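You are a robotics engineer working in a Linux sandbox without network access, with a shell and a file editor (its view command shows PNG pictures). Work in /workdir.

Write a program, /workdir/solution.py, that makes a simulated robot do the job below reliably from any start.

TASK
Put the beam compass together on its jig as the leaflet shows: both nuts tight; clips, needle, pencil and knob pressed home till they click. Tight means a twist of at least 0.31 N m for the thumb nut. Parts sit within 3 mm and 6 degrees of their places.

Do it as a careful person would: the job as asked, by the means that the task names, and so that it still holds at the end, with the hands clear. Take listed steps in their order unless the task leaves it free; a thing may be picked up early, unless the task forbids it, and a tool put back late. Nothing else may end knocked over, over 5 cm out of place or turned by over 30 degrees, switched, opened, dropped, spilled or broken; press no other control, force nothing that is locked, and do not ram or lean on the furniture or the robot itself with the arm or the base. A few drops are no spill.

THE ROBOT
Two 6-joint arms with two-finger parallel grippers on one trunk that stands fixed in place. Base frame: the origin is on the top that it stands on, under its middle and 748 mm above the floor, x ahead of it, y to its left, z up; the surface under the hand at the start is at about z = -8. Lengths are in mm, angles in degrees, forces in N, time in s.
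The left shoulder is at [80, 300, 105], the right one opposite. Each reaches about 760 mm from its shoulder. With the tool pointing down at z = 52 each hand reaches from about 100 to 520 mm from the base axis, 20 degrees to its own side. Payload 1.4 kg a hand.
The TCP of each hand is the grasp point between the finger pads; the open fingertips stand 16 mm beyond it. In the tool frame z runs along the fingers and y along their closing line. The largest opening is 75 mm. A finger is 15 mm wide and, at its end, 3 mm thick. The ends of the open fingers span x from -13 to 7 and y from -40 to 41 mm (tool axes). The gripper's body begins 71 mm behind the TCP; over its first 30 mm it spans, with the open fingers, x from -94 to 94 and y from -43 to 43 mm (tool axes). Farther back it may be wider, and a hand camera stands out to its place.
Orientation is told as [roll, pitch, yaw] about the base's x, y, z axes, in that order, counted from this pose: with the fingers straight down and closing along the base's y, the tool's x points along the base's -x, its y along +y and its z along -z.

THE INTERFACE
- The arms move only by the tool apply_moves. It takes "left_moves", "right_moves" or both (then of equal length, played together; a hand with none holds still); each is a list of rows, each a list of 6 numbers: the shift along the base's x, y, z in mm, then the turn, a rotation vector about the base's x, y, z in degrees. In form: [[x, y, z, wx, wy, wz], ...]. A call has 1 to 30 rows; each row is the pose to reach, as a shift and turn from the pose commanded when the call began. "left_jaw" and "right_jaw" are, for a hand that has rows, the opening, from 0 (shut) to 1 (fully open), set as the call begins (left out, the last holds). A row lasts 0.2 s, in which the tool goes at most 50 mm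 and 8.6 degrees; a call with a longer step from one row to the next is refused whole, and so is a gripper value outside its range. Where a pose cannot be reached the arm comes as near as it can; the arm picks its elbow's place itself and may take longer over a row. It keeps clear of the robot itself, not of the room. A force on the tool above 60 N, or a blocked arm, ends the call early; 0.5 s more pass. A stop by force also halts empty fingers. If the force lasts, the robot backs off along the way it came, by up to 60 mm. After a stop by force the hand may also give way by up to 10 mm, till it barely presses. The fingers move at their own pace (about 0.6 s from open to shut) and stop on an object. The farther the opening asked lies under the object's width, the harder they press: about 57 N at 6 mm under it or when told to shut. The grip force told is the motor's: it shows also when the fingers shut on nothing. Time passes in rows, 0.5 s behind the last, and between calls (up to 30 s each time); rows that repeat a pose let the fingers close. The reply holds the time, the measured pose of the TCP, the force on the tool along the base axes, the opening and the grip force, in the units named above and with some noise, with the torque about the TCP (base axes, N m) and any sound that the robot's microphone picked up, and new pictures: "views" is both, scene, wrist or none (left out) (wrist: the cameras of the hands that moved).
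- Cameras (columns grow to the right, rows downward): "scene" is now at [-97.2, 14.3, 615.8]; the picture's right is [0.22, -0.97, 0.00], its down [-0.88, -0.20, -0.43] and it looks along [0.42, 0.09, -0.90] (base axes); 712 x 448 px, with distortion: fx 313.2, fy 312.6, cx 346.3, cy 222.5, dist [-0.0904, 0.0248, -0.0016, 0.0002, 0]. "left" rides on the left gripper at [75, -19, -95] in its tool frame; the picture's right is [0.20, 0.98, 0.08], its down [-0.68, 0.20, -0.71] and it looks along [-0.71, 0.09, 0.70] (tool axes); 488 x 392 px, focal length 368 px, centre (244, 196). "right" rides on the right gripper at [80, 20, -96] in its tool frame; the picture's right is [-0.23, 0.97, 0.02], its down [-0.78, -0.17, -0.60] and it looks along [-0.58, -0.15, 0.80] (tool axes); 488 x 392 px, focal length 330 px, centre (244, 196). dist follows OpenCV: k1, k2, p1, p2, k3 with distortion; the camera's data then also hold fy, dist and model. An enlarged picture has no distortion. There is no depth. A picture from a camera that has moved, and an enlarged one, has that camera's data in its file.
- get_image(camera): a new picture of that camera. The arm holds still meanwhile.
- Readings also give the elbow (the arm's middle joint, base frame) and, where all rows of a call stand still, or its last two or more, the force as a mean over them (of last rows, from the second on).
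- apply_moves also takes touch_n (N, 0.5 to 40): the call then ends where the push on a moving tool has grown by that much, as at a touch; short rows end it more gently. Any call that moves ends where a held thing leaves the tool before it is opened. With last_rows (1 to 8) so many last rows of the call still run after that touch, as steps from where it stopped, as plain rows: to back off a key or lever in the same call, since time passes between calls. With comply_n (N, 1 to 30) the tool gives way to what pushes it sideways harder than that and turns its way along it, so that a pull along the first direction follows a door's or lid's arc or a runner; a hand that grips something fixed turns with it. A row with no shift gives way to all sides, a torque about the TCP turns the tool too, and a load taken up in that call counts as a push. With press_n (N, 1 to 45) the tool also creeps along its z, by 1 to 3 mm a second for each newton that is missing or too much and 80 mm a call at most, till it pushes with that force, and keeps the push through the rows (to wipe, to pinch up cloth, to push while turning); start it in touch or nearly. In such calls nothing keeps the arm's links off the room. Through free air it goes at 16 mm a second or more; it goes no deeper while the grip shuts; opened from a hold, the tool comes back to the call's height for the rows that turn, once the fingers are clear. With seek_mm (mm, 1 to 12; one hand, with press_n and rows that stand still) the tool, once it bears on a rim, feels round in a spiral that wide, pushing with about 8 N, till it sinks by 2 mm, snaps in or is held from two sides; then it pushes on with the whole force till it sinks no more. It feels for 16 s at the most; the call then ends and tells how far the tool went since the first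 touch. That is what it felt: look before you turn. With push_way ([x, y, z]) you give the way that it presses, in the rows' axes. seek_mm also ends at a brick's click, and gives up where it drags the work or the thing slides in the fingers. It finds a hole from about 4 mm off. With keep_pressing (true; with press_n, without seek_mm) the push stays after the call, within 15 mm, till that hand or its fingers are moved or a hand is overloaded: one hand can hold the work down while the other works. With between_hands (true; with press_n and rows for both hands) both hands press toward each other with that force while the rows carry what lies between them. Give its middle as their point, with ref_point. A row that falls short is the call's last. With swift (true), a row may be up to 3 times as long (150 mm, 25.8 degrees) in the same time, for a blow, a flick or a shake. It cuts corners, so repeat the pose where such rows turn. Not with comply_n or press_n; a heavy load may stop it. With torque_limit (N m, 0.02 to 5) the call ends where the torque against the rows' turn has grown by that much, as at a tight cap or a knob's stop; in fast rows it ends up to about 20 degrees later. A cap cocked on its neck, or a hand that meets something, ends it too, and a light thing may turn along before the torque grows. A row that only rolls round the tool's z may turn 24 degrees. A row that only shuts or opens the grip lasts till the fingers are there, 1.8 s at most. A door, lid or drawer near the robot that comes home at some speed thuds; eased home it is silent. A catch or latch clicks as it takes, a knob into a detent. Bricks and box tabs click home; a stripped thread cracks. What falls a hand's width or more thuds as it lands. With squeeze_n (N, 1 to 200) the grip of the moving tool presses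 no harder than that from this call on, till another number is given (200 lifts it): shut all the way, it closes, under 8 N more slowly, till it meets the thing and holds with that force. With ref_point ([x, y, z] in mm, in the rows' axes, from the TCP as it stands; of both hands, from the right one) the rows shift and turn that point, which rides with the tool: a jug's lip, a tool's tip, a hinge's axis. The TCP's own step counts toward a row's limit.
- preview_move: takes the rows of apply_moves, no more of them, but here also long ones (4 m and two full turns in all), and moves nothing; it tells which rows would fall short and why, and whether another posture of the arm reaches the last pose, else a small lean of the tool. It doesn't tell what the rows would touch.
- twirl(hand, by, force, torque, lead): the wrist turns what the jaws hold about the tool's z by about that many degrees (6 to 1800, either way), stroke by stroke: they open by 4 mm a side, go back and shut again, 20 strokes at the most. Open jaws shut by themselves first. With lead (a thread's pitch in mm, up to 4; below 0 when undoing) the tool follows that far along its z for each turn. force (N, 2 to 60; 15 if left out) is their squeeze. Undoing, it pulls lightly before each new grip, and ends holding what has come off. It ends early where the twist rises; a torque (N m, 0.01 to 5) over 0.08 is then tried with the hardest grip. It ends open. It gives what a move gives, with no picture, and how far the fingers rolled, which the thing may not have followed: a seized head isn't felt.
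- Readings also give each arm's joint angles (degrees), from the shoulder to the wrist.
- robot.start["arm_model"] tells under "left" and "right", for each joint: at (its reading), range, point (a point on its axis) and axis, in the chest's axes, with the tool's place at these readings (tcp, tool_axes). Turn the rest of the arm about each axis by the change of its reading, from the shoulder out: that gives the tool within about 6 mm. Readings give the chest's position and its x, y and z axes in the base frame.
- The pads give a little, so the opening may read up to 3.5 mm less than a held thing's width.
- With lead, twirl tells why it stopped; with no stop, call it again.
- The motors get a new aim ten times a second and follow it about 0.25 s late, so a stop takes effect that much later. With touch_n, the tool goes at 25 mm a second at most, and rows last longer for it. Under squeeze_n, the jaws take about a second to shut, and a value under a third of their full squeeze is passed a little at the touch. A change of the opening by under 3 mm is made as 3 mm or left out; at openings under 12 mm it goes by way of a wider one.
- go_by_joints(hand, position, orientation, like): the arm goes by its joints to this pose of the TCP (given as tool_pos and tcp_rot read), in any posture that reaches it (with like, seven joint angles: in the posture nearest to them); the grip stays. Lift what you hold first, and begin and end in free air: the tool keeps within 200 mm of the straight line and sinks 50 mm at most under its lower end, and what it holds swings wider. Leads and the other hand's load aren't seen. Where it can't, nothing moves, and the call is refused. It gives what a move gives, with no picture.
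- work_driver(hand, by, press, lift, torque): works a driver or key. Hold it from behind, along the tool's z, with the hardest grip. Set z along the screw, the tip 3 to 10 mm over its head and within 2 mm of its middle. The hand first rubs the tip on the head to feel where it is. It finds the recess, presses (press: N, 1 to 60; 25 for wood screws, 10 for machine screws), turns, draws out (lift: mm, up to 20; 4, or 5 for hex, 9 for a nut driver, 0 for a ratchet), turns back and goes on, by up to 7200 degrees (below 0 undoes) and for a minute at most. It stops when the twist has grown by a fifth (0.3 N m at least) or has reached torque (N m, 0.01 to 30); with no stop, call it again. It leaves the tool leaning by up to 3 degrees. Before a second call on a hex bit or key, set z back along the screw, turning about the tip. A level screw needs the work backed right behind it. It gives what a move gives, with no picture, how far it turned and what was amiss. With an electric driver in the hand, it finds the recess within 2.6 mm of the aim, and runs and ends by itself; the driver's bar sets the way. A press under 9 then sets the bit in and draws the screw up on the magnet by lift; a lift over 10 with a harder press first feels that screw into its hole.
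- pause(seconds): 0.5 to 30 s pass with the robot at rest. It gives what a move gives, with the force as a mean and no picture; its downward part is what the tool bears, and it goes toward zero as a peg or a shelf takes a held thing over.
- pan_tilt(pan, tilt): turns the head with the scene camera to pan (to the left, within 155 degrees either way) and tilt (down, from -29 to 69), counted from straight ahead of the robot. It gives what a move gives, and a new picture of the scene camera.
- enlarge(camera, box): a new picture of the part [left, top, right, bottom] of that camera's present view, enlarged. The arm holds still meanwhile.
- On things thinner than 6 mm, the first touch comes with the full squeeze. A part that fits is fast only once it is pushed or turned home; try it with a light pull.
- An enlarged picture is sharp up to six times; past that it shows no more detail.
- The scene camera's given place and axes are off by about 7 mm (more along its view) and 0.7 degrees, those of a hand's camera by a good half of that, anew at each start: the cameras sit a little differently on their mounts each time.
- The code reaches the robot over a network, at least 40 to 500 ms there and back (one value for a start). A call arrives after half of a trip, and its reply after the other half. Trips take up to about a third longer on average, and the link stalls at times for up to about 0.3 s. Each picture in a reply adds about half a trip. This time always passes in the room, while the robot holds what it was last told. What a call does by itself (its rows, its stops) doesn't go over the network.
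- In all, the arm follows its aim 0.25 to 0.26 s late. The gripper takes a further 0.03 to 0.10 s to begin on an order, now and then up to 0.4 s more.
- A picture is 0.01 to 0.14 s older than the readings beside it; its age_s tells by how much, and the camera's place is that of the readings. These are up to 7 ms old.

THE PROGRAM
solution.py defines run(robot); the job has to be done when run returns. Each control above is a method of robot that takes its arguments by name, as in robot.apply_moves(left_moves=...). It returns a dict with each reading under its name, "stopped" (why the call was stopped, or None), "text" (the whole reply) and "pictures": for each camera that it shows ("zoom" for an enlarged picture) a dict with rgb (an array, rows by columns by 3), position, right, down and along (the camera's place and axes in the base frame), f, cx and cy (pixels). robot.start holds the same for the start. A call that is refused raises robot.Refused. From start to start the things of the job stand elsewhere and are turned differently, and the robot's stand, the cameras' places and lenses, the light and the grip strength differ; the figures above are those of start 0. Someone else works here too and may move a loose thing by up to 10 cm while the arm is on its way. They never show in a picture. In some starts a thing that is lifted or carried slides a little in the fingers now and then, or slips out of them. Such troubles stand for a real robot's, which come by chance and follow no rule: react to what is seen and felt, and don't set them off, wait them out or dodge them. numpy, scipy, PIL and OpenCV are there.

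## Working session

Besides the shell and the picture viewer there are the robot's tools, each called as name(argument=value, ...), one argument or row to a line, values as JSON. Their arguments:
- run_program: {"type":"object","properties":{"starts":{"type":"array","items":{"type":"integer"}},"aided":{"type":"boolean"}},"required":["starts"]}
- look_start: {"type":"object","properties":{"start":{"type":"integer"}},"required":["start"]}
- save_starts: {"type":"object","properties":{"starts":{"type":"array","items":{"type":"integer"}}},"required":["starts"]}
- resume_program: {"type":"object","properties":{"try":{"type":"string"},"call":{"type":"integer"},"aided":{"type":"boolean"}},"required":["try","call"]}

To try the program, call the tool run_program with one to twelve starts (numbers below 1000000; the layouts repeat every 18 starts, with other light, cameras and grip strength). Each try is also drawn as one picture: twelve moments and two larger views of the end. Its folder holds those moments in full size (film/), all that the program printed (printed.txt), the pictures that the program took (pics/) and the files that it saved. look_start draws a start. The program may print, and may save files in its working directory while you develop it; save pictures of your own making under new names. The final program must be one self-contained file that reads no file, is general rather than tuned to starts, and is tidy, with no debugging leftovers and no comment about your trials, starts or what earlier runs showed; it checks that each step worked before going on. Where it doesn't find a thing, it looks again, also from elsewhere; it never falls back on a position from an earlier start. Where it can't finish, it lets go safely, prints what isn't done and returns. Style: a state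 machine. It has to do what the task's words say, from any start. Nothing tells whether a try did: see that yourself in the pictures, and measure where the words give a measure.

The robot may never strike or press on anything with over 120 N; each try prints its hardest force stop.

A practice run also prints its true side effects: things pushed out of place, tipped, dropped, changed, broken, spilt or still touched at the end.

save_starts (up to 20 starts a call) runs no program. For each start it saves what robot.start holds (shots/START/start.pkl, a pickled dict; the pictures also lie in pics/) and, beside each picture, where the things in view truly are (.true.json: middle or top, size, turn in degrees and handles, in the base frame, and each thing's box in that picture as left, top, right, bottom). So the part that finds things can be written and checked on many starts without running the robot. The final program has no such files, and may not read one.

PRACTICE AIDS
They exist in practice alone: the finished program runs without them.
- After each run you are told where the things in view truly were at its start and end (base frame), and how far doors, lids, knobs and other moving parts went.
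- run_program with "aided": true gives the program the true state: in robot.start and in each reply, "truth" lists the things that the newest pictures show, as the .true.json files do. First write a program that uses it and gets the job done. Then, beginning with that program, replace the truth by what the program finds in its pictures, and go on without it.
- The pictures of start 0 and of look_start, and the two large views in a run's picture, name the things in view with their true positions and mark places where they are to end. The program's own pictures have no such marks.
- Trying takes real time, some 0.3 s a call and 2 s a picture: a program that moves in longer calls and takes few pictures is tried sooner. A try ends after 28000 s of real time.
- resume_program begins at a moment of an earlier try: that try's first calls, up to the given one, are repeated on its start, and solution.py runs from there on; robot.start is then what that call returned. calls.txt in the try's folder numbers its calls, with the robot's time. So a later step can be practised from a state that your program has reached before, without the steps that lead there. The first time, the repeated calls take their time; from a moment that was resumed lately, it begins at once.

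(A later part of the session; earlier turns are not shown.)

View /workdir/tmp/a.png

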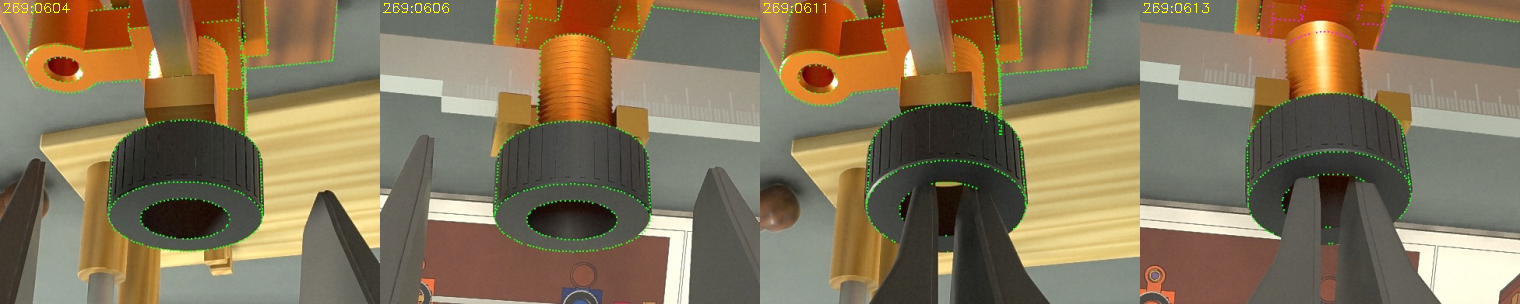

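```bash
cd /workdir && wc -l src/*.py && cat src/j_hands.py
```

```text
   144 src/a_geometry.py
   129 src/b_shapes.py
   226 src/c_parts.py
   272 src/d_vision.py
   247 src/e_belief.py
   357 src/f_eyes.py
   379 src/g_arms.py
   298 src/h_planner.py
   182 src/i_assembly.py
   394 src/j_hands.py
   457 src/k_job.py
  3085 total


# --------------------------------------------------------------------------- handling

SEATED_TORQUE, LASTING_TORQUE, TIGHT_TORQUE = 0.2, 0.55, 0.7  # N m as read, which includes the wrist's friction
PUSH_PER_TORQUE = 20
MOST_JIG_TURN = 15
FULL_SQUEEZE, LIGHT_SQUEEZE = 200, 20
MOST_DRAG_LAG = 36


def tolerance(axes, shifts, turns):
    return np.kron(np.eye(2), axes[:3, :3]) @ np.sqrt(spread(shifts, turns))


class Hand:
    """What one arm can do, guided by its camera."""

    def __init__(self, arm, eyes, assembly):
        self.arm, self.eyes, self.assembly = arm, eyes, assembly
        self.name, self.link, self.belief, self.room = arm.hand, arm.link, arm.belief, arm.room

    @property
    def parked(self):
        return np.abs(self.arm.joints - PARKED[self.name]).max() < 5

    def park(self):
        if not self.parked:
            self.arm.travel(PARKED[self.name])

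    def withdraw(self, lift):
        """Ends every push, and lifts what the hand carries or else lets go and parks. False where that fails."""
        arm = self.arm
        try:
            arm.relax()
            if arm.held() and self.holds():
                arm.slide(moved(arm.pose, Z * lift), 6)
                return True
            for thing in arm.held():
                self.belief.lose(thing)
            if not self.parked:
                arm.set_jaw(arm.opening + 11 * self.holds())
                arm.slide(arm.pose @ frame(-Z * 30), 6)
                with contextlib.suppress(Trouble):
                    self.hover(arm.pose, 80)
                self.park()
        except Trouble:
            return False
        return True

    def hover(self, tool, height, opening=None):
        """Goes to a place over a tool pose, higher than asked if there is no room."""
        places = [self.arm.raised(self.arm.joints_at(tool), height + more) for more in (0, 25, 50, 80)]
        self.arm.travel(places[np.minimum(self.arm.gaps(places, opening), 4).argmax()], opening)

    def sees(self, thing):
        middle = self.eyes.corners(thing).mean(axis=0)
        return self.room.sight(self.name, self.arm.joints, middle, self.room.obstacles(self.name, [thing]))[0] > 6

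    def viewpoints(self, point, distance):
        """Joint angles, well clear of everything, at which the camera sees a point from that distance."""
        turns = [rotation(Z * yaw) @ rotation((roll, pitch, 0)) @ FINGERS_DOWN
                 for yaw in range(-180, 180, 20) for pitch in (-20, 0, 20, 40, 55) for roll in (-25, 0, 25)]
        ahead = carry(self.eyes.mount[self.name], unit((0, -0.15, 1)) * distance)
        tools = np.array([frame(point - turn @ ahead, turn) for turn in turns])
        joints, margins = self.belief.joints_to_reach(self.name, tools)
        joints = thinned(joints[(margins > 8) & (np.abs(joints[:, 0]) < 75)], 60)
        if len(joints):
            probes = self.room.hand_probes(self.name, WIDEST_OPENING)
            joints = joints[self.room.gaps(self.name, joints, probes, self.room.obstacles(self.name), 46) > 45]
        return joints

    def view(self, point, distance):
        """Turns the camera to a point, if the arm can, and by choice along a free line of sight."""
        views = self.viewpoints(point, distance)
        if len(views):
            free = self.room.sight(self.name, views, point, self.room.obstacles(self.name))
            costs = np.linalg.norm(views - PARKED[self.name], axis=1) - 10 * free
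            self.arm.travel(views[costs.argmin()], WIDEST_OPENING)
        return len(views) > 0

    def calibrate(self):
        """Shows the jig to the camera in postures that differ as much as may be."""
        arm, jig = self.arm, self.assembly.jig
        self.belief.forget(self.name, "foot", "joints", "sag", "play", "camera")
        views = np.vstack([self.viewpoints(carry(self.belief.pose(jig), 50 * Z), distance) for distance in (280, 380)])
        seen, verdicts = [arm.joints], []
        for count in range(min(7, len(views))):
            apart = np.linalg.norm(views[:, None] - np.array(seen), axis=2).min(axis=1)
            seen.append(views[apart.argmax() if count else apart.argmin()])
            arm.travel(seen[-1], 40 if count == 0 else WIDEST_OPENING)
            if count == 0:
                self.eyes.balance(self.name)
                self.eyes.look_at_fingers(self.name)
                arm.set_jaw(WIDEST_OPENING)
            for _ in range(1 + (count < 2)):
                self.belief.doubt_errors(self.name, 0.25 * (count < 3))
                verdicts += self.eyes.look(self.name, [jig], border=40)
        if verdicts[-5:].count(False) > 1:
            raise Trouble(f"the {self.name} camera does not see the jig as it should")

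    def aim(self, look, miss, allowed, tries, farthest=np.inf):
        """Looks and corrects by turns until the miss, a step and the point that it is about, is small enough.

        It leaves off where the hand is held up. Gives the last miss as a share of what is allowed."""
        last, futile = np.zeros(3), 0
        for count in range(tries + 1):
            look()
            step, point = miss()
            share = np.abs(np.linalg.solve(allowed, step)).max()
            last, futile = step[:3], (futile + 1) * (step[:3] @ last > 0.75 * last @ last > 4)
            if share < 1 or count == tries or futile > 2 or length(last) > farthest:
                return share
            self.arm.correct(step, point, allowed)

    def aim_tips(self, look, goal, shifts, turns, worst=2.5, farthest=np.inf):
        def miss():
            tips = self.arm.pose @ frame(Z * FINGERTIP)
            return step_between(tips, goal() @ frame(Z * FINGERTIP)), tips[:3, 3]

        if self.aim(look, miss, tolerance(self.arm.pose, shifts, turns), 7, farthest) > worst:
            raise Trouble(f"the {self.name} hand does not get into place")

    def shut(self, gently=False):
        for _ in range(1 + gently):
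            self.arm.set_jaw(0, squeeze_n=LIGHT_SQUEEZE if gently else FULL_SQUEEZE)

    def holds(self):
        return self.arm.opening > 2 and self.link.reading[f"{self.name}_gripper_force"] > 8

    def square(self, thing):
        """Supposes that the jaws have turned a thing flat against themselves, as surely as their opening fits that."""
        grip = max(thing.kind.grips, key=lambda each: abs(thing.pose[1, :3] @ each.axis))
        pinch, across = frame(np.array(grip.point) * self.belief.scale), thing.pose[:3, :3] @ grip.axis
        misfit = max(abs(self.arm.opening + 0.8 - grip.width * self.belief.scale) - 0.6, 0)
        doubt = spread((1, 0.4, 1), (0.4, 1.5, 0.4)) + min(misfit, 1) * spread(1.5, 10)
        pose = moved(thing.pose @ pinch, turn=turn_onto(across, Y * across[1]) * (misfit < 3))
        self.belief.put(thing, moved(pose, -Y * pose[1, 3]) @ inverse(pinch), doubt, self.name)

    def inspect_grip(self, thing):
        """Sees how the thing sits in the fingers, where it may have slid."""
        for shift, turn, least, passing in ((1, 1.5, SEEN, (True, None)), (4, 12, GONE, (True,))):
            self.belief.stir(thing, shift, turn)
            if self.holds() and self.eyes.look(self.name, [thing], least=least)[0] in passing:
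                return
        raise Missing(thing)

    def look_around(self, thing):
        """Looks at a thing's neighbours, and gives those that are missing."""
        corners = self.eyes.corners(thing)
        around = [other for other in self.belief.located() if other is not thing and other.kind.shape.clearance(
            carry(inverse(self.belief.pose(other)), corners)).min() < 80]
        for other in around:
            if other.carrier is None and other.kind is not JIG:
                self.belief.stir(other, 1.5, 0.3)
        verdicts = around and self.eyes.look(self.name, around, corners, 90)
        return [other for other, verdict in zip(around, verdicts) if verdict is False]

    def approach(self, thing, move):
        """Hovers over a thing and looks at what lies around it."""
        self.arm.relax()
        self.hover(self.belief.pose(thing) @ move.tool @ frame(-Z * move.standoff), 45, max(move.opening, 50))
        for other in self.look_around(thing):
            if other.kind.fittings and self.eyes.misses("scene", other):
                raise Missing(other)

    def jaw_room(self, tool, move):
        """How far the fingers, shutting at a tool pose, keep from what stands on the boards."""
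        fittings = [(board.kind.fittings, self.belief.pose(board), self.belief.size(board))
                    for board in self.belief.located() if board.kind.fittings]
        probes = np.vstack(self.room.hand_probes(self.name, np.linspace(move.width, move.opening, 5)))
        return self.room.gaps(self.name, self.arm.joints_at(tool), probes[probes[:, 2] < 12], fittings, 5)[0]

    def grip(self, thing, move):
        """Shuts the jaws on a thing. As it is seen better, the hand follows it but keeps its own planned lean."""
        planned = self.belief.pose(thing) @ move.tool

        def goal(back):
            tips = self.belief.pose(thing) @ move.tool @ frame(Z * FINGERTIP)
            tips = moved(planned, (tips - planned)[:3, 3], np.clip(turn_onto(planned[:3, 1], tips[:3, 1]), -5, 5))
            return tips @ frame(-Z * (FINGERTIP + back))

        def look():
            if self.eyes.misses(self.name, thing):
                raise Missing(thing)
            if self.belief.joints_to_reach(self.name, goal(0))[1] < 0:
                raise Trouble(f"the {self.name} hand cannot take the {thing.name} that way")

        if length(step_between(self.arm.pose, goal(move.standoff)) - 45 * np.eye(6)[2]) > 20:
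            self.approach(thing, move)
            look()
        self.arm.slide(goal(move.standoff), 8, opening=move.opening)
        self.aim_tips(look, lambda: goal(move.standoff), (2, (move.opening - move.width) / 8, 2), 1.5)
        self.arm.slide(goal(0), 4)
        self.aim_tips(look, lambda: goal(0), (1.2, 1.5, 1), 1.5, worst=4 if thing.carrier else 6.5, farthest=9)
        if self.jaw_room(self.arm.pose, move) < min(self.jaw_room(goal(0), move), 0) - 3:
            raise Trouble(f"the {self.name} hand would catch more than the {thing.name}")
        self.shut(gently=thing.kind.stubby and thing.carrier is None)
        askew = np.ptp(self.eyes.corners(thing) @ self.arm.pose[:3, 1]) * (thing.kind.stubby and thing.kind.flat)
        if self.arm.opening > max(move.width + 3.5, askew):
            raise Trouble(f"the {self.name} hand has caught more than the {thing.name}")

    def lift(self, thing, height):
        self.belief.hand_over(thing, self.name)
        self.arm.slide(moved(self.arm.pose, Z * height), 6)
        if thing.kind.stubby:
            self.shut()
        if thing.kind.flat:
            self.square(thing)
        self.inspect_grip(thing)

    def let_go(self, thing, standoff, carrier):
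        self.arm.set_jaw(self.arm.opening + 11)
        self.belief.hand_over(thing, carrier)
        self.arm.slide(self.arm.pose @ frame(-Z * standoff), 6)

    def drag(self, pin, shift, standoff):
        """Leads a pin in its holder bit by bit along a shift, or until it is held up. Gives the shift made."""
        start, made, lead = self.arm.pose, np.zeros(3), 0
        while length(made) < length(shift) - 1 and lead < length(made) + MOST_DRAG_LAG:
            self.arm.slide(moved(start, 4 * Z + lead * unit(shift)), 3, free=False)
            made, lead = (self.arm.pose - start)[:3, 3] * (1, 1, 0), lead + 6
        self.arm.push(self.arm.motors, np.zeros(3))
        self.let_go(pin, standoff, None)
        return made

    def came_along(self, thing, place, way):
        """Looks whether a thing, let go at a place, hangs on the fingers that have since gone this way."""
        self.belief.put(thing, place, spread(3, 5))
        seen = self.eyes.look(self.name, [thing])[0]
        return seen and carry(self.belief.pose(thing) - place, thing.kind.shape.middle) @ way > 0.5 * way @ way

    def set_down(self, thing, move):
        """Lowers a thing and lets it go. If it hangs on a finger, it is pressed down as the jaws open wider."""
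        def goal(height):
            return moved(move.target, Z * height) @ inverse(thing.pose)

        self.look_around(thing)
        self.arm.slide(goal(6), 6)
        self.aim_tips(lambda: self.look_around(thing), lambda: goal(5), (3, 3, 2.5), 2, worst=5, farthest=12)
        spot = self.belief.pose(thing)[:3, 3]
        self.arm.dip(spot, spot[2] - move.target[2, 3] + 1.5)
        release, place = self.arm.pose, moved(move.place, (self.belief.pose(thing) - move.target)[:3, 3])
        self.let_go(thing, move.standoff, None)
        for depth in (3, 5):
            if not self.came_along(thing, place, (self.arm.pose - release)[:3, 3]):
                break
            self.arm.slide(moved(release, -Z * depth), 4, free=False)
            self.let_go(thing, move.standoff, None)

    def insert(self, step, witnesses, ways):
        """Aims the held part over its seat's mouth, a little aside in each of these ways, and dips it till it sinks."""
        arm, assembly = self.arm, self.assembly
        top, entry = (step.depth - step.taper) * self.belief.scale, np.clip(step.entry, 3, 7)
        entered = top - min(0.35 * step.entry, 4.5)

        def look():
            if assembly.watch(step, self.name, *witnesses) is False:
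                self.inspect_grip(assembly.things[step.part])

        def aim_at(height, aside, ease):
            def miss():
                nose, away = assembly.nose(step), np.r_[aside[:2], height, 0, 0, aside[2]] - assembly.offset(step)
                return np.kron(np.eye(2), assembly.seat(step)[:3, :3]) @ away - 4 * arm.lowering(nose), nose

            assembly.watch(step, "scene")
            allowed = ease * tolerance(assembly.seat(step), (*step.play[:2], 1), step.play[2:])
            allowed[:, 2] = 2 * arm.lowering(assembly.nose(step))
            if self.aim(look, miss, allowed, 14) > 1 and length(miss()[0][:3]) > 3.5:
                raise Trouble(f"the {step.part} does not get over its seat")

        assembly.watch(step, self.name, "scene")
        arm.slide(assembly.tool_for(step, top + step.taper + 6), 5)
        if step.taper:
            aim_at(top + step.taper, np.zeros(3), 2)
            arm.slide(assembly.tool_for(step, top + 6), 4)
        for way in ways:
            aim_at(top, 1.3 * np.multiply(way, (*step.play[:2], min(step.play[4], 1.5))), 1)
            for beyond in (1, 3):
                arm.dip(assembly.nose(step), assembly.height(step) - top + entry + beyond)
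                assembly.unsettle()
                self.belief.stir(assembly.things[step.part], 0.3, 0.5)
                look()
                if assembly.height(step) < entered:
                    return
            arm.dip(assembly.nose(step), -4.5)
        raise Trouble(f"the {step.part} does not enter")

    def lower(self, step):
        """Lets the entered part down as far as it goes freely. Where it sticks, the hand leans on it and stirs."""
        def sink(height, stirring=0):
            goal = self.assembly.tool_for(step, height)
            self.arm.slide(goal, 4, free=False)
            if stirring > 2:
                self.arm.circle(goal, stirring)
            self.belief.stir(self.assembly.things[step.part], 0.5, 0.5)
            self.assembly.unsettle()
            self.assembly.watch(step, self.name)

        if self.assembly.height(step) < step.rest + 1.2:
            return
        for beyond in (-1, 3, 6, 8, 10):
            sink(step.rest - beyond, 0.6 * beyond)
            slack = max(3.5, beyond * step.entry / 20 * (step.fastening != "place"))
            if self.assembly.height(step) < step.rest + (1.8 if step.base == "beam" and beyond < 8 else slack):
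                return
        raise Trouble(f"the {step.part} sticks on its way down")

    def ring(self, step, height, grip):
        """Joint angles, clockwise, along the longest turn that the hand can make with this grip on the nut."""
        nut = self.assembly.seat(step) @ frame(Z * height)
        poses = np.array([nut @ frame(turn=Z * yaw) @ grip for yaw in range(360, -360, -3)])
        joints, margins = self.belief.joints_to_reach(self.name, poses)
        return max((run[1:] for run in np.split(joints, np.flatnonzero(margins < 2))), key=len)

    def wind(self, step, grip):
        """Turns the held nut as far as the wrist goes. True once it is tight.

        The more the nut resists, the harder the hand pushes down on it, so that the jig does not turn along."""
        def ahead():
            ring = self.ring(step, max(self.assembly.height(step) - 1.5, -0.3), grip)
            return ring[ring[:, 5] < self.arm.joints[5] - 2]

        with contextlib.suppress(Stopped):
            while len(ahead()) > 2 and self.link.moment(self.name)[2] < SEATED_TORQUE:
                self.arm.follow(ahead()[:40], 33, free=False, squeeze_n=LIGHT_SQUEEZE, torque_limit=SEATED_TORQUE)
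        twists, tight = [0], False
        for joints in ahead()[:15]:
            self.arm.play([self.arm.wound(joints, -Z * PUSH_PER_TORQUE * twists[-1])] * 2, squeeze_n=FULL_SQUEEZE)
            twists.append(max(self.link.moment(self.name)[2], 0))
            tight = twists[-1] > TIGHT_TORQUE or sum(twists[-4:]) > 4 * LASTING_TORQUE
            if tight:
                break
        if max(twists) > SEATED_TORQUE:
            self.arm.set_jaw(0)
        return tight

    def screw(self, step):
        """Screws the nut down, stroke by stroke, until it is tight on its seat."""
        arm, assembly, nut = self.arm, self.assembly, self.assembly.things[step.part]
        grip = inverse(nearest_twin(NUT, self.belief.pose(nut), frame(), self.belief.scale)) @ arm.pose
        regrips = [frame(3.5 * Z, rotation(-Y * lean) @ FINGERS_DOWN) @ frame(-Z * FINGERTIP)
                   for lean in range(0, 25, 4)]
        regrip = max(regrips, key=lambda each: min(len(self.ring(step, step.depth + 4, each)), 60))
        jig = self.belief.pose(assembly.jig)
        for _ in range(40):
            height, start = assembly.height(step), arm.joints[5]
            assembly.expect(step, height)
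            tight, grip = self.wind(step, grip), regrip
            assembly.unsettle()
            assembly.expect(step, max(height - (start - arm.joints[5]) / 240, 0))
            arm.set_jaw(56)
            if assembly.watch(step, self.name) is False:
                raise Missing(nut)
            if tight and assembly.height(step) < 1.5:
                arm.slide(moved(arm.pose, Z * 22), 6)
                return
            if abs(step_between(jig, self.belief.pose(assembly.jig))[5]) > MOST_JIG_TURN:
                raise Harmful(f"the jig turns along with the {step.part}")
            ring = self.ring(step, assembly.height(step) + 1, grip)
            arm.follow(np.vstack([ring[ring[:, 5] > arm.joints[5]][::-1], ring[0]]), 45)
            goal = moved(self.belief.frames(self.name, ring[0])[6], -Z)
            self.aim_tips(lambda: assembly.watch(step, self.name), lambda: goal, (1.2, 2, 1.2), (2, 2, 10))
            self.shut(gently=True)
        raise Trouble(f"the {step.part} does not get tight")

    def stand_up(self, beam, move):
        """Shuts the jaws where the beam belongs, which draws a tipped compass upright, and presses it onto the jig."""
        def goal(back):
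            return self.belief.pose(beam) @ move.tool @ frame(-Z * back)

        self.hover(goal(move.standoff), 45, move.opening)
        for back in (move.standoff, 0):
            self.arm.slide(goal(back), 5)
            self.aim_tips(lambda: self.eyes.look(self.name, [self.assembly.jig]), lambda: goal(back), 1.5, 1.5, worst=4)
        self.shut()
        for force in (10, 0):
            self.arm.push(self.arm.motors, -force * Z)
        self.let_go(beam, move.standoff, self.assembly.jig)

    def press(self, step, helper):
        """Pushes the gripped part down ever harder until it clicks, while the helper keeps the beam from tipping."""
        across, up = self.belief.pose(self.assembly.jig)[:3, 1:3].T
        along, start, braced = np.cross(across, up), self.arm.pose, helper.arm.motors
        wrist = helper.arm.windup(braced)[:, 3:]
        for force in range(6, 49, 3):
            brace = 0.3 * force * across * (step.base != "beam") - (10 + 0.5 * force) * up
            easing = -(along @ wrist) @ (brace @ wrist) / length(along @ wrist) ** 2
            helper.arm.push(braced, brace + along * np.clip(easing, -10, 10))
            self.arm.push(self.arm.joints_at(moved(start, Z * (self.arm.pose - start)[2, 3])), -force * up)
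            if self.link.clicked:
                break
        for arm in (self.arm, helper.arm):
            arm.push(arm.motors, np.zeros(3))
```

```bash
cd /workdir && cat src/k_job.py | head -520
```

```text
# --------------------------------------------------------------------------- the state machine

MOST_SETBACKS = 10
AWKWARD_COST, SLIDING_COST = 35, 9
CLIP_HOLD_COST = 15
PRESSING_ROOM = Shape([box(45, 100, (80, 300), "paper")], spacing=100)
KIT = {"jig": JIG, "leaflet": LEAFLET, "beam board": BEAM_BOARD, "needle head": NEEDLE_HEAD, "pencil head": PENCIL_HEAD,
       "pencil": PENCIL, "needle": NEEDLE, "pad 1": PAD, "pad 2": PAD, "nut 1": NUT, "nut 2": NUT,
       "clip 1": CLIP, "clip 2": CLIP, "knob": KNOB, "beam": BEAM, "head board": HEAD_BOARD}
BOARD_SEATS = {BEAM: [(48, 0, 17.3)], NEEDLE: HOLDER_SEATS, PENCIL: HOLDER_SEATS}


class State(Enum):
    """Each state's value names the method of Job that does its work and returns the next state."""
    CLEAR_VIEW = "clear_view"
    CHOOSE_STEP = "choose_step"
    SURVEY = "survey"
    CALIBRATE = "calibrate"
    LOCATE = "locate"
    APPROACH = "approach"
    PLAN = "plan"
    TAKE = "take"
    CARRY = "carry"
    SET_DOWN = "set_down"
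    HAND_OVER = "hand_over"
    PUT_BACK = "put_back"
    INSERT = "insert"
    STOW = "stow"
    SLIDE = "slide"
    PLACE = "place"
    SCREW = "screw"
    BRACE = "brace"
    PRESS = "press"
    VERIFY = "verify"
    END_STEP = "end_step"
    STAND_UP = "stand_up"
    RECOVER = "recover"
    INSPECT = "inspect"
    REPORT = "report"
    DONE = None


@dataclass
class Attempt:
    """What has happened so far in the present step."""
    setbacks: list = field(default_factory=list)
    refuted: list = field(default_factory=list)
    shunned: list = field(default_factory=list)
    stops: int = 0
    origin: np.ndarray = None
    second_chance: bool = False

    @property
    def hopeless(self):
        return len(self.setbacks) > MOST_SETBACKS or any(isinstance(each, Harmful) for each in self.setbacks)


class Job:
    def __init__(self, robot):
        self.link = Link(robot)
        self.things = {name: Thing(name, kind) for name, kind in KIT.items()}
        self.jig = self.things["jig"]
        self.belief = Belief(list(self.things.values()))
        self.eyes = Eyes(self.link, self.belief)
        self.finder = Finder(self.eyes, self.jig)
        self.room = Room(self.belief, self.eyes, self.jig)
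        self.assembly = Assembly(self.things, self.belief, self.eyes)
        self.hands = {name: Hand(Arm(name, self.link, self.belief, self.room), self.eyes, self.assembly)
                      for name in HANDS}
        self.state, self.todo, self.uncalibrated = State.CLEAR_VIEW, list(STEPS), list(HANDS)
        self.hand, self.move, self.attempt = self.hands["left"], None, Attempt()
        self.upright, self.helping_steps = True, []

    @property
    def step(self):
        return (self.todo or STEPS[-1:])[0]

    @property
    def part(self):
        return self.things[self.step.part]

    @property
    def done(self):
        return [step for step in STEPS if step not in self.todo]

    def other(self, hand):
        return self.hands[HANDS[hand.name == "left"]]

    def run(self):
        while self.state is not State.DONE:
            try:
                self.state = getattr(self, self.state.value)()
            except Trouble as trouble:
                print(f"{self.state.name}: {trouble}")
                self.attempt.setbacks.append(trouble)
                self.state = State.RECOVER if len(self.attempt.setbacks) <= MOST_SETBACKS + 3 else State.REPORT

    def hands_near(self, point):
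        return sorted(self.hands.values(), key=lambda hand: length(ARM_FOOT[hand.name] - point))

    def park_hands(self):
        for hand in self.hands.values():
            hand.park()

    def reachable(self, name, tool):
        other = self.other(self.hands[name])
        if not other.arm.held():
            other.park()
        return self.hands[name].arm.reaches(tool)

    def seek(self, thing, camera="scene", cells=None, likely=()):
        """Searches for a thing: on its seats on the beam board, then outward from where it was last known."""
        board = self.things["beam board"]
        seats = np.multiply(BOARD_SEATS.get(thing.kind, []) if board.located else [], self.belief.scale)
        likely = [*likely, *(self.belief.pose(board) @ frame(seat, Z * 90) for seat in seats)]
        cells = cells or cells_near(thing.hint)[:9 if thing.kind.grips and len(self.attempt.setbacks) < 2 else None]
        return self.finder.find(camera, thing, cells, likely, self.attempt.refuted)

    def seek_by_hand(self, thing, likely=()):
        """Searches with the hands' cameras, which see behind what stands in the scene camera's way."""
        for cell in [thing.hint * (1, 1, 0), *cells_near(thing.hint)[:6]]:
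            for hand in self.hands_near(cell):
                self.other(hand).park()
                self.finder.tiles.clear()
                if hand.view(cell, 330) and self.seek(thing, hand.name, [cell], likely):
                    return True
        return False

    def confirm_from_afar(self, spot, pose):
        for hand in self.hands_near(spot):
            self.other(hand).park()
            in_view = any(hand.view(spot, distance) for distance in (220, 275, 330, 400))
            if in_view and self.finder.confirm(hand.name, self.part, pose):
                self.hand = hand
                return True
        return False

    def adopt(self, move):
        if move is None:
            raise Unreachable(self.part)
        self.move, self.hand = move, self.hands[move.hand]

    def next_move(self, leeway, giver=None):
        planner = Planner(self.room, self.part, self.step.lift, self.attempt.shunned)
        if self.step.fastening == "slide":
            return planner.sliding_move(self.assembly.seat(self.step), self.reachable)
        return planner.first_move(self.assembly.seat(self.step), self.step.fastening == "screw", leeway,
                                  self.attempt.stops, self.reachable, giver)

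    def put_first(self, step):
        self.todo, self.attempt = [step, *self.todo], Attempt()
        self.helping_steps.append(step)

    def make_room(self, cost, leeway):
        """Has the beam board slid away until the pins' turn, if that frees an awkward part. True if so."""
        assembly, first_pin = self.assembly, np.argmax([step.taper for step in self.todo])
        slides = assembly.slides(self.part) if cost > AWKWARD_COST and first_pin else []
        if not slides or any(step.fastening == "slide" for step in self.helping_steps):
            return False
        with self.belief.shifted([assembly.board, *assembly.riders(assembly.board)], assembly.way(slides[0])):
            move = self.next_move(leeway)
        if move is None or move.cost > cost - SLIDING_COST:
            return False
        self.todo.insert(first_pin, slides[1])
        self.put_first(slides[0])
        return True

    def pushing_move(self, arm, thing, neighbours):
        """A good grip for pushing a seated thing down, by choice one in which the robot allows a hard push."""
        moves = Planner(self.room, thing, 0, self.attempt.shunned).pushing_grips(arm.hand, neighbours)
        return next((move for force, extra in ((36, 3), (26, 12)) for move in moves if move.cost < moves[0].cost + extra
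                     and arm.can_push(self.belief.pose(thing) @ move.tool, move.standoff, force)), moves[0])

    def failed_posture(self):
        """The joint angles at which the hand got into trouble or, if it never set out, those it was bound for."""
        if self.hand.parked and self.move and self.part.located:
            return self.belief.joints_to_reach(self.hand.name, self.belief.pose(self.part) @ self.move.tool)[0]
        return self.hand.arm.joints

    def clear_view(self):
        for hand in self.hands.values():
            hand.arm.relax()
            hand.arm.follow([hand.arm.raised(hand.arm.joints, 150), PARKED[hand.name]], 30)
        return State.CHOOSE_STEP

    def choose_step(self):
        if self.attempt.hopeless:
            self.park_hands()
            return State.REPORT
        if not self.jig.located:
            return State.SURVEY
        if self.uncalibrated:
            return State.CALIBRATE
        if not self.upright:
            return State.STAND_UP
        patience = 2 if self.step.fastening == "slide" else 0
        if self.step not in STEPS and len(self.attempt.setbacks) + self.attempt.stops > patience:
            return State.END_STEP
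        handled = [step.part for step in self.helping_steps]
        for step in self.assembly.precautions():
            if self.step in STEPS and not self.step.taper and step.part not in handled:
                self.put_first(step)
        return State.LOCATE if self.todo else State.INSPECT

    def survey(self):
        """Finds the jig and everything around it."""
        self.park_hands()
        self.finder.tiles.clear()
        self.eyes.turn_head(self.jig.hint)
        self.eyes.balance("scene")
        if not (self.seek(self.jig) or self.seek_by_hand(self.jig)):
            raise Trouble("the jig was not found")
        leaflet = self.things["leaflet"]
        behind = self.belief.pose(self.jig) @ LEAFLET.resting(LEAFLET.rests[0][0], 0, 275 * Y, 1)
        self.belief.put(leaflet, behind, spread((40, 40, 3), (0.5, 0.5, 5)))
        self.eyes.look("scene", [leaflet], border=40)
        for thing in self.things.values():
            if not thing.located:
                side = -1 if re.search("head|pad|nut", thing.name) else 1
                thing.hint = carry(self.belief.pose(self.jig), 250 * side * X)
                (self.finder.trace_board if thing.name == "head board" else self.seek)(thing)
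        return State.CHOOSE_STEP

    def calibrate(self):
        self.park_hands()
        self.hands[self.uncalibrated[0]].calibrate()
        self.uncalibrated.pop(0)
        return State.CHOOSE_STEP

    def locate(self):
        """Makes sure of the jig's place and the part's, and after a setback of the boards' too."""
        boards = [thing for thing in self.belief.located() if thing.kind.fittings and self.attempt.setbacks]
        in_place = [self.assembly.follow_board(board) for board in boards]
        for thing in (self.jig, self.part):
            if thing.located and self.eyes.look("scene", [thing], border=30) == [False]:
                self.belief.lose(thing)
        if not (self.jig.located and all(in_place)):
            return State.SURVEY
        if not self.part.located:
            self.park_hands()
            self.finder.tiles.clear()
            likely = [] if self.attempt.origin is None else [self.assembly.seat(self.step) @ frame(Z * self.step.rest)]
            if not (self.seek(self.part, likely=likely) or self.seek_by_hand(self.part, likely)):
                self.attempt.refuted.clear()
                raise Trouble(f"the {self.part.name} was not found")
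        return State.APPROACH

    def approach(self):
        """Takes a close look at the part, which a former try may have left on its seat."""
        move, spot = self.next_move(leeway=15), self.eyes.corners(self.part).mean(axis=0)
        pose = self.belief.pose(self.part)
        if move:
            self.adopt(move)
            self.hand.approach(self.part, move)
        if not (move and self.hand.sees(self.part) and self.finder.confirm(self.hand.name, self.part, pose)
                or self.confirm_from_afar(spot, pose)):
            self.belief.lose(self.part)
            self.attempt.refuted.append(spot)
            raise Trouble(f"the {self.part.name} is not where it was")
        if self.assembly.entered(self.step) and self.step.fastening in ("press", "stow"):
            return State.VERIFY if self.step.fastening == "press" else State.END_STEP
        if self.assembly.seated(self.step) and self.step.fastening == "place":
            return State.VERIFY
        self.finder.settle(self.part)
        return State.PLAN

    def plan(self):
        leeway, held = min(2 + len(self.attempt.setbacks), 6), self.part.carrier in HANDS
        move = self.next_move(leeway)
        if not held and self.make_room(move.cost if move else np.inf, leeway):
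            return State.CHOOSE_STEP
        self.adopt(move)
        if held:
            return State.CARRY
        return State.END_STEP if self.step.fastening == "stow" and self.move.ending != "insert" else State.TAKE

    def take(self):
        self.hand.grip(self.part, self.move)
        if self.step.fastening == "slide" or self.step.fastening == "screw" and self.assembly.entered(self.step):
            return State(self.step.fastening)
        tool = self.hand.arm.pose
        self.attempt.origin = moved(tool, (self.belief.pose(self.part) - tool)[:3, 3] * (1, 1, 0))
        self.attempt.second_chance = True
        self.hand.lift(self.part, self.step.lift)
        return State.PLAN

    def carry(self):
        self.hand.hover(moved(self.move.target, Z * self.step.lift) @ inverse(self.part.pose), 25)
        self.hand.inspect_grip(self.part)
        if self.part.kind is CLIP and self.move.ending == "insert" and self.eyes.misses("scene", self.part):
            raise Missing(self.part)
        return State(self.move.ending)

    def set_down(self):
        self.hand.set_down(self.part, self.move)
        self.attempt.stops += 1
        if self.attempt.stops > 3:
            raise Trouble(f"the {self.step.part} was set down too often")
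        return State.CHOOSE_STEP

    def hand_over(self):
        giver = self.hand
        self.attempt.stops += 1
        self.adopt(self.next_move(leeway=0.1, giver=giver.name))
        self.hand.grip(self.part, self.move)
        if not self.hand.holds():
            raise Trouble(f"the {self.hand.name} hand missed the {self.step.part}")
        giver.let_go(self.part, 50, self.hand.name)
        self.hand.lift(self.part, 10)
        return State.PLAN

    def put_back(self):
        """Brings the part back to its spot, with the tool as high and as turned as when it took it."""
        pose = self.attempt.origin @ self.part.pose
        self.move.target = self.move.place = moved(pose, (self.attempt.origin - pose)[:3, 3] * (1, 1, 0))
        if length((self.belief.pose(self.part) - self.move.target)[:2, 3]) > 15:
            self.hand.hover(moved(self.move.target, Z * self.step.lift) @ inverse(self.part.pose), 25)
        return State.SET_DOWN

    def insert(self):
        """After a setback the other hand's camera watches too, and the hand feels around for longer."""
        self.link.clicked, helper = False, self.other(self.hand)
        if self.attempt.setbacks and helper.view(self.assembly.nose(self.step), 240):
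            self.hand.insert(self.step, [helper.name], (0, 2 * Y, -2 * Y, X, -X, 3 * Y, -3 * Y, Z, -Z))
            helper.park()
        else:
            self.hand.insert(self.step, [], (0, 0, Y, -Y))
        return State.PLACE if self.step.fastening == "press" else State(self.step.fastening)

    def stow(self):
        self.hand.lower(self.step)
        self.hand.let_go(self.part, self.move.standoff, None)
        if self.eyes.misses(self.hand.name, self.part):
            raise Missing(self.part)
        return State.END_STEP

    def slide(self):
        shift = self.hand.drag(self.part, self.assembly.way(self.step), self.move.standoff)
        self.end_step()
        return State.CHOOSE_STEP if self.assembly.follow_board(self.assembly.board, shift) else State.SURVEY

    def place(self):
        self.hand.lower(self.step)
        self.hand.let_go(self.part, self.move.standoff, self.jig)
        return State.VERIFY

    def screw(self):
        self.hand.screw(self.step)
        return State.VERIFY

    def brace(self):
        """The far hand takes hold of the beam or, where that is out of easy reach, of the clip on its own side."""
        presser, holds = self.hands[self.step.presser], {}
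        presser.park()
        self.upright = False
        kept_free = PRESSING_ROOM, self.assembly.seat(self.step) @ frame(Z * self.part.kind.grips[0].point[2]), 1
        clips = [step.part for step in self.done if step.base == "beam" and step.presser != presser.name]
        for name in ("beam", *clips):
            with contextlib.suppress(Trouble):
                holds[name] = self.pushing_move(self.other(presser).arm, self.things[name], [kept_free])
        if not holds:
            raise Trouble("no hand can hold the beam")
        name = min(holds, key=lambda each: holds[each].cost + CLIP_HOLD_COST * (each in clips))
        self.adopt(holds[name])
        self.hand.grip(self.things[name], self.move)
        return State.PRESS

    def press(self):
        helper = self.hand
        neighbours = [(shape, pose, 1) for shape, pose in self.eyes.body(helper.name)]
        self.adopt(self.pushing_move(self.other(helper).arm, self.part, neighbours))
        self.hand.grip(self.part, self.move)
        self.hand.press(self.step, helper)
        self.hand.let_go(self.part, self.move.standoff, self.jig)
        helper.let_go(self.things["beam"], 25, self.jig)
        if not self.link.clicked:
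            raise Trouble(f"the {self.step.part} did not click")
        return State.VERIFY

    def verify(self):
        """A pressed part is home once it has clicked; any other has to be seen on its seat."""
        step = self.step
        pressed = step.fastening == "press" and self.link.clicked
        unpressed = step.fastening == "press" and not pressed
        self.assembly.unsettle()
        for height in (step.rest * unpressed, self.assembly.height(step)):
            self.assembly.expect(step, height)
            if self.assembly.watch(step, self.hand.name, "scene") is not False or pressed:
                break
        else:
            raise Missing(self.part)
        if not (pressed or (self.assembly.entered if unpressed else self.assembly.seated)(step)):
            raise Trouble(f"the {step.part} does not sit well")
        return State.BRACE if unpressed else State.END_STEP

    def end_step(self):
        self.todo.pop(0)
        self.finder.tiles.clear()
        self.attempt, self.link.clicked = Attempt(), False
        return State.CHOOSE_STEP

    def stand_up(self):
        """With its points in front the compass tips easily. Where it has, a hand stands it up again."""
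        self.park_hands()
        self.upright = not self.assembly.tipped()
        if not self.upright:
            self.attempt.setbacks.append(Trouble("the compass has tipped"))
            for step in self.done:
                self.assembly.expect(step)
            beam, hand = self.things["beam"], HANDS[len(self.attempt.setbacks) % 2]
            self.adopt(Planner(self.room, beam).pushing_grips(hand, spares=(32, 24))[0])
            self.hand.stand_up(beam, self.move)
        return State.CHOOSE_STEP

    def recover(self):
        """Frees the hands from the work, and goes on from what is still in them."""
        trouble = self.attempt.setbacks[-1]
        self.upright &= self.step.fastening != "press"
        if len(self.attempt.setbacks) > 1 or not isinstance(trouble, Missing):
            self.attempt.shunned.append((self.hand.name, self.failed_posture()))
        for hand in [each for each in (self.hand, self.other(self.hand)) if not each.withdraw(self.step.lift)]:
            if not hand.withdraw(self.step.lift):
                raise Trouble(f"the {hand.name} hand does not come free")
        if self.part.located and self.part.carrier in HANDS:
            self.hand = self.hands[self.part.carrier]
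            keep_hold = self.step.taper or self.attempt.second_chance and not isinstance(trouble, Missing)
            self.attempt.second_chance = False
            return State.PLAN if keep_hold and not self.attempt.hopeless else State.PUT_BACK
        if isinstance(trouble, Missing) and trouble.thing is self.part and self.part.located:
            if isinstance(trouble, Unreachable):
                self.attempt.refuted.append(self.eyes.corners(self.part).mean(axis=0))
            self.belief.lose(self.part)
        return State.CHOOSE_STEP

    def inspect(self):
        """Looks the finished compass over, with each hand's camera in turn."""
        verdicts = {step.part: set() for step in STEPS}
        for hand in self.hands.values():
            self.other(hand).park()
            for step in STEPS * hand.view(self.assembly.seat(STEPS[2])[:3, 3], 300):
                self.assembly.expect(step)
                verdicts[step.part].add(self.assembly.watch(step, hand.name) and self.assembly.seated(step, 2))
                self.assembly.expect(step)
        self.park_hands()
        self.todo = [step for step in STEPS if verdicts[step.part] - {None} == {False}]
        return State.REPORT

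    def report(self):
        undone = [step.part for step in self.todo if step in STEPS]
        print("Not done: " + ", ".join(undone) if undone else "The compass is assembled.")
        return State.DONE


def run(robot):
    Job(robot).run()
```

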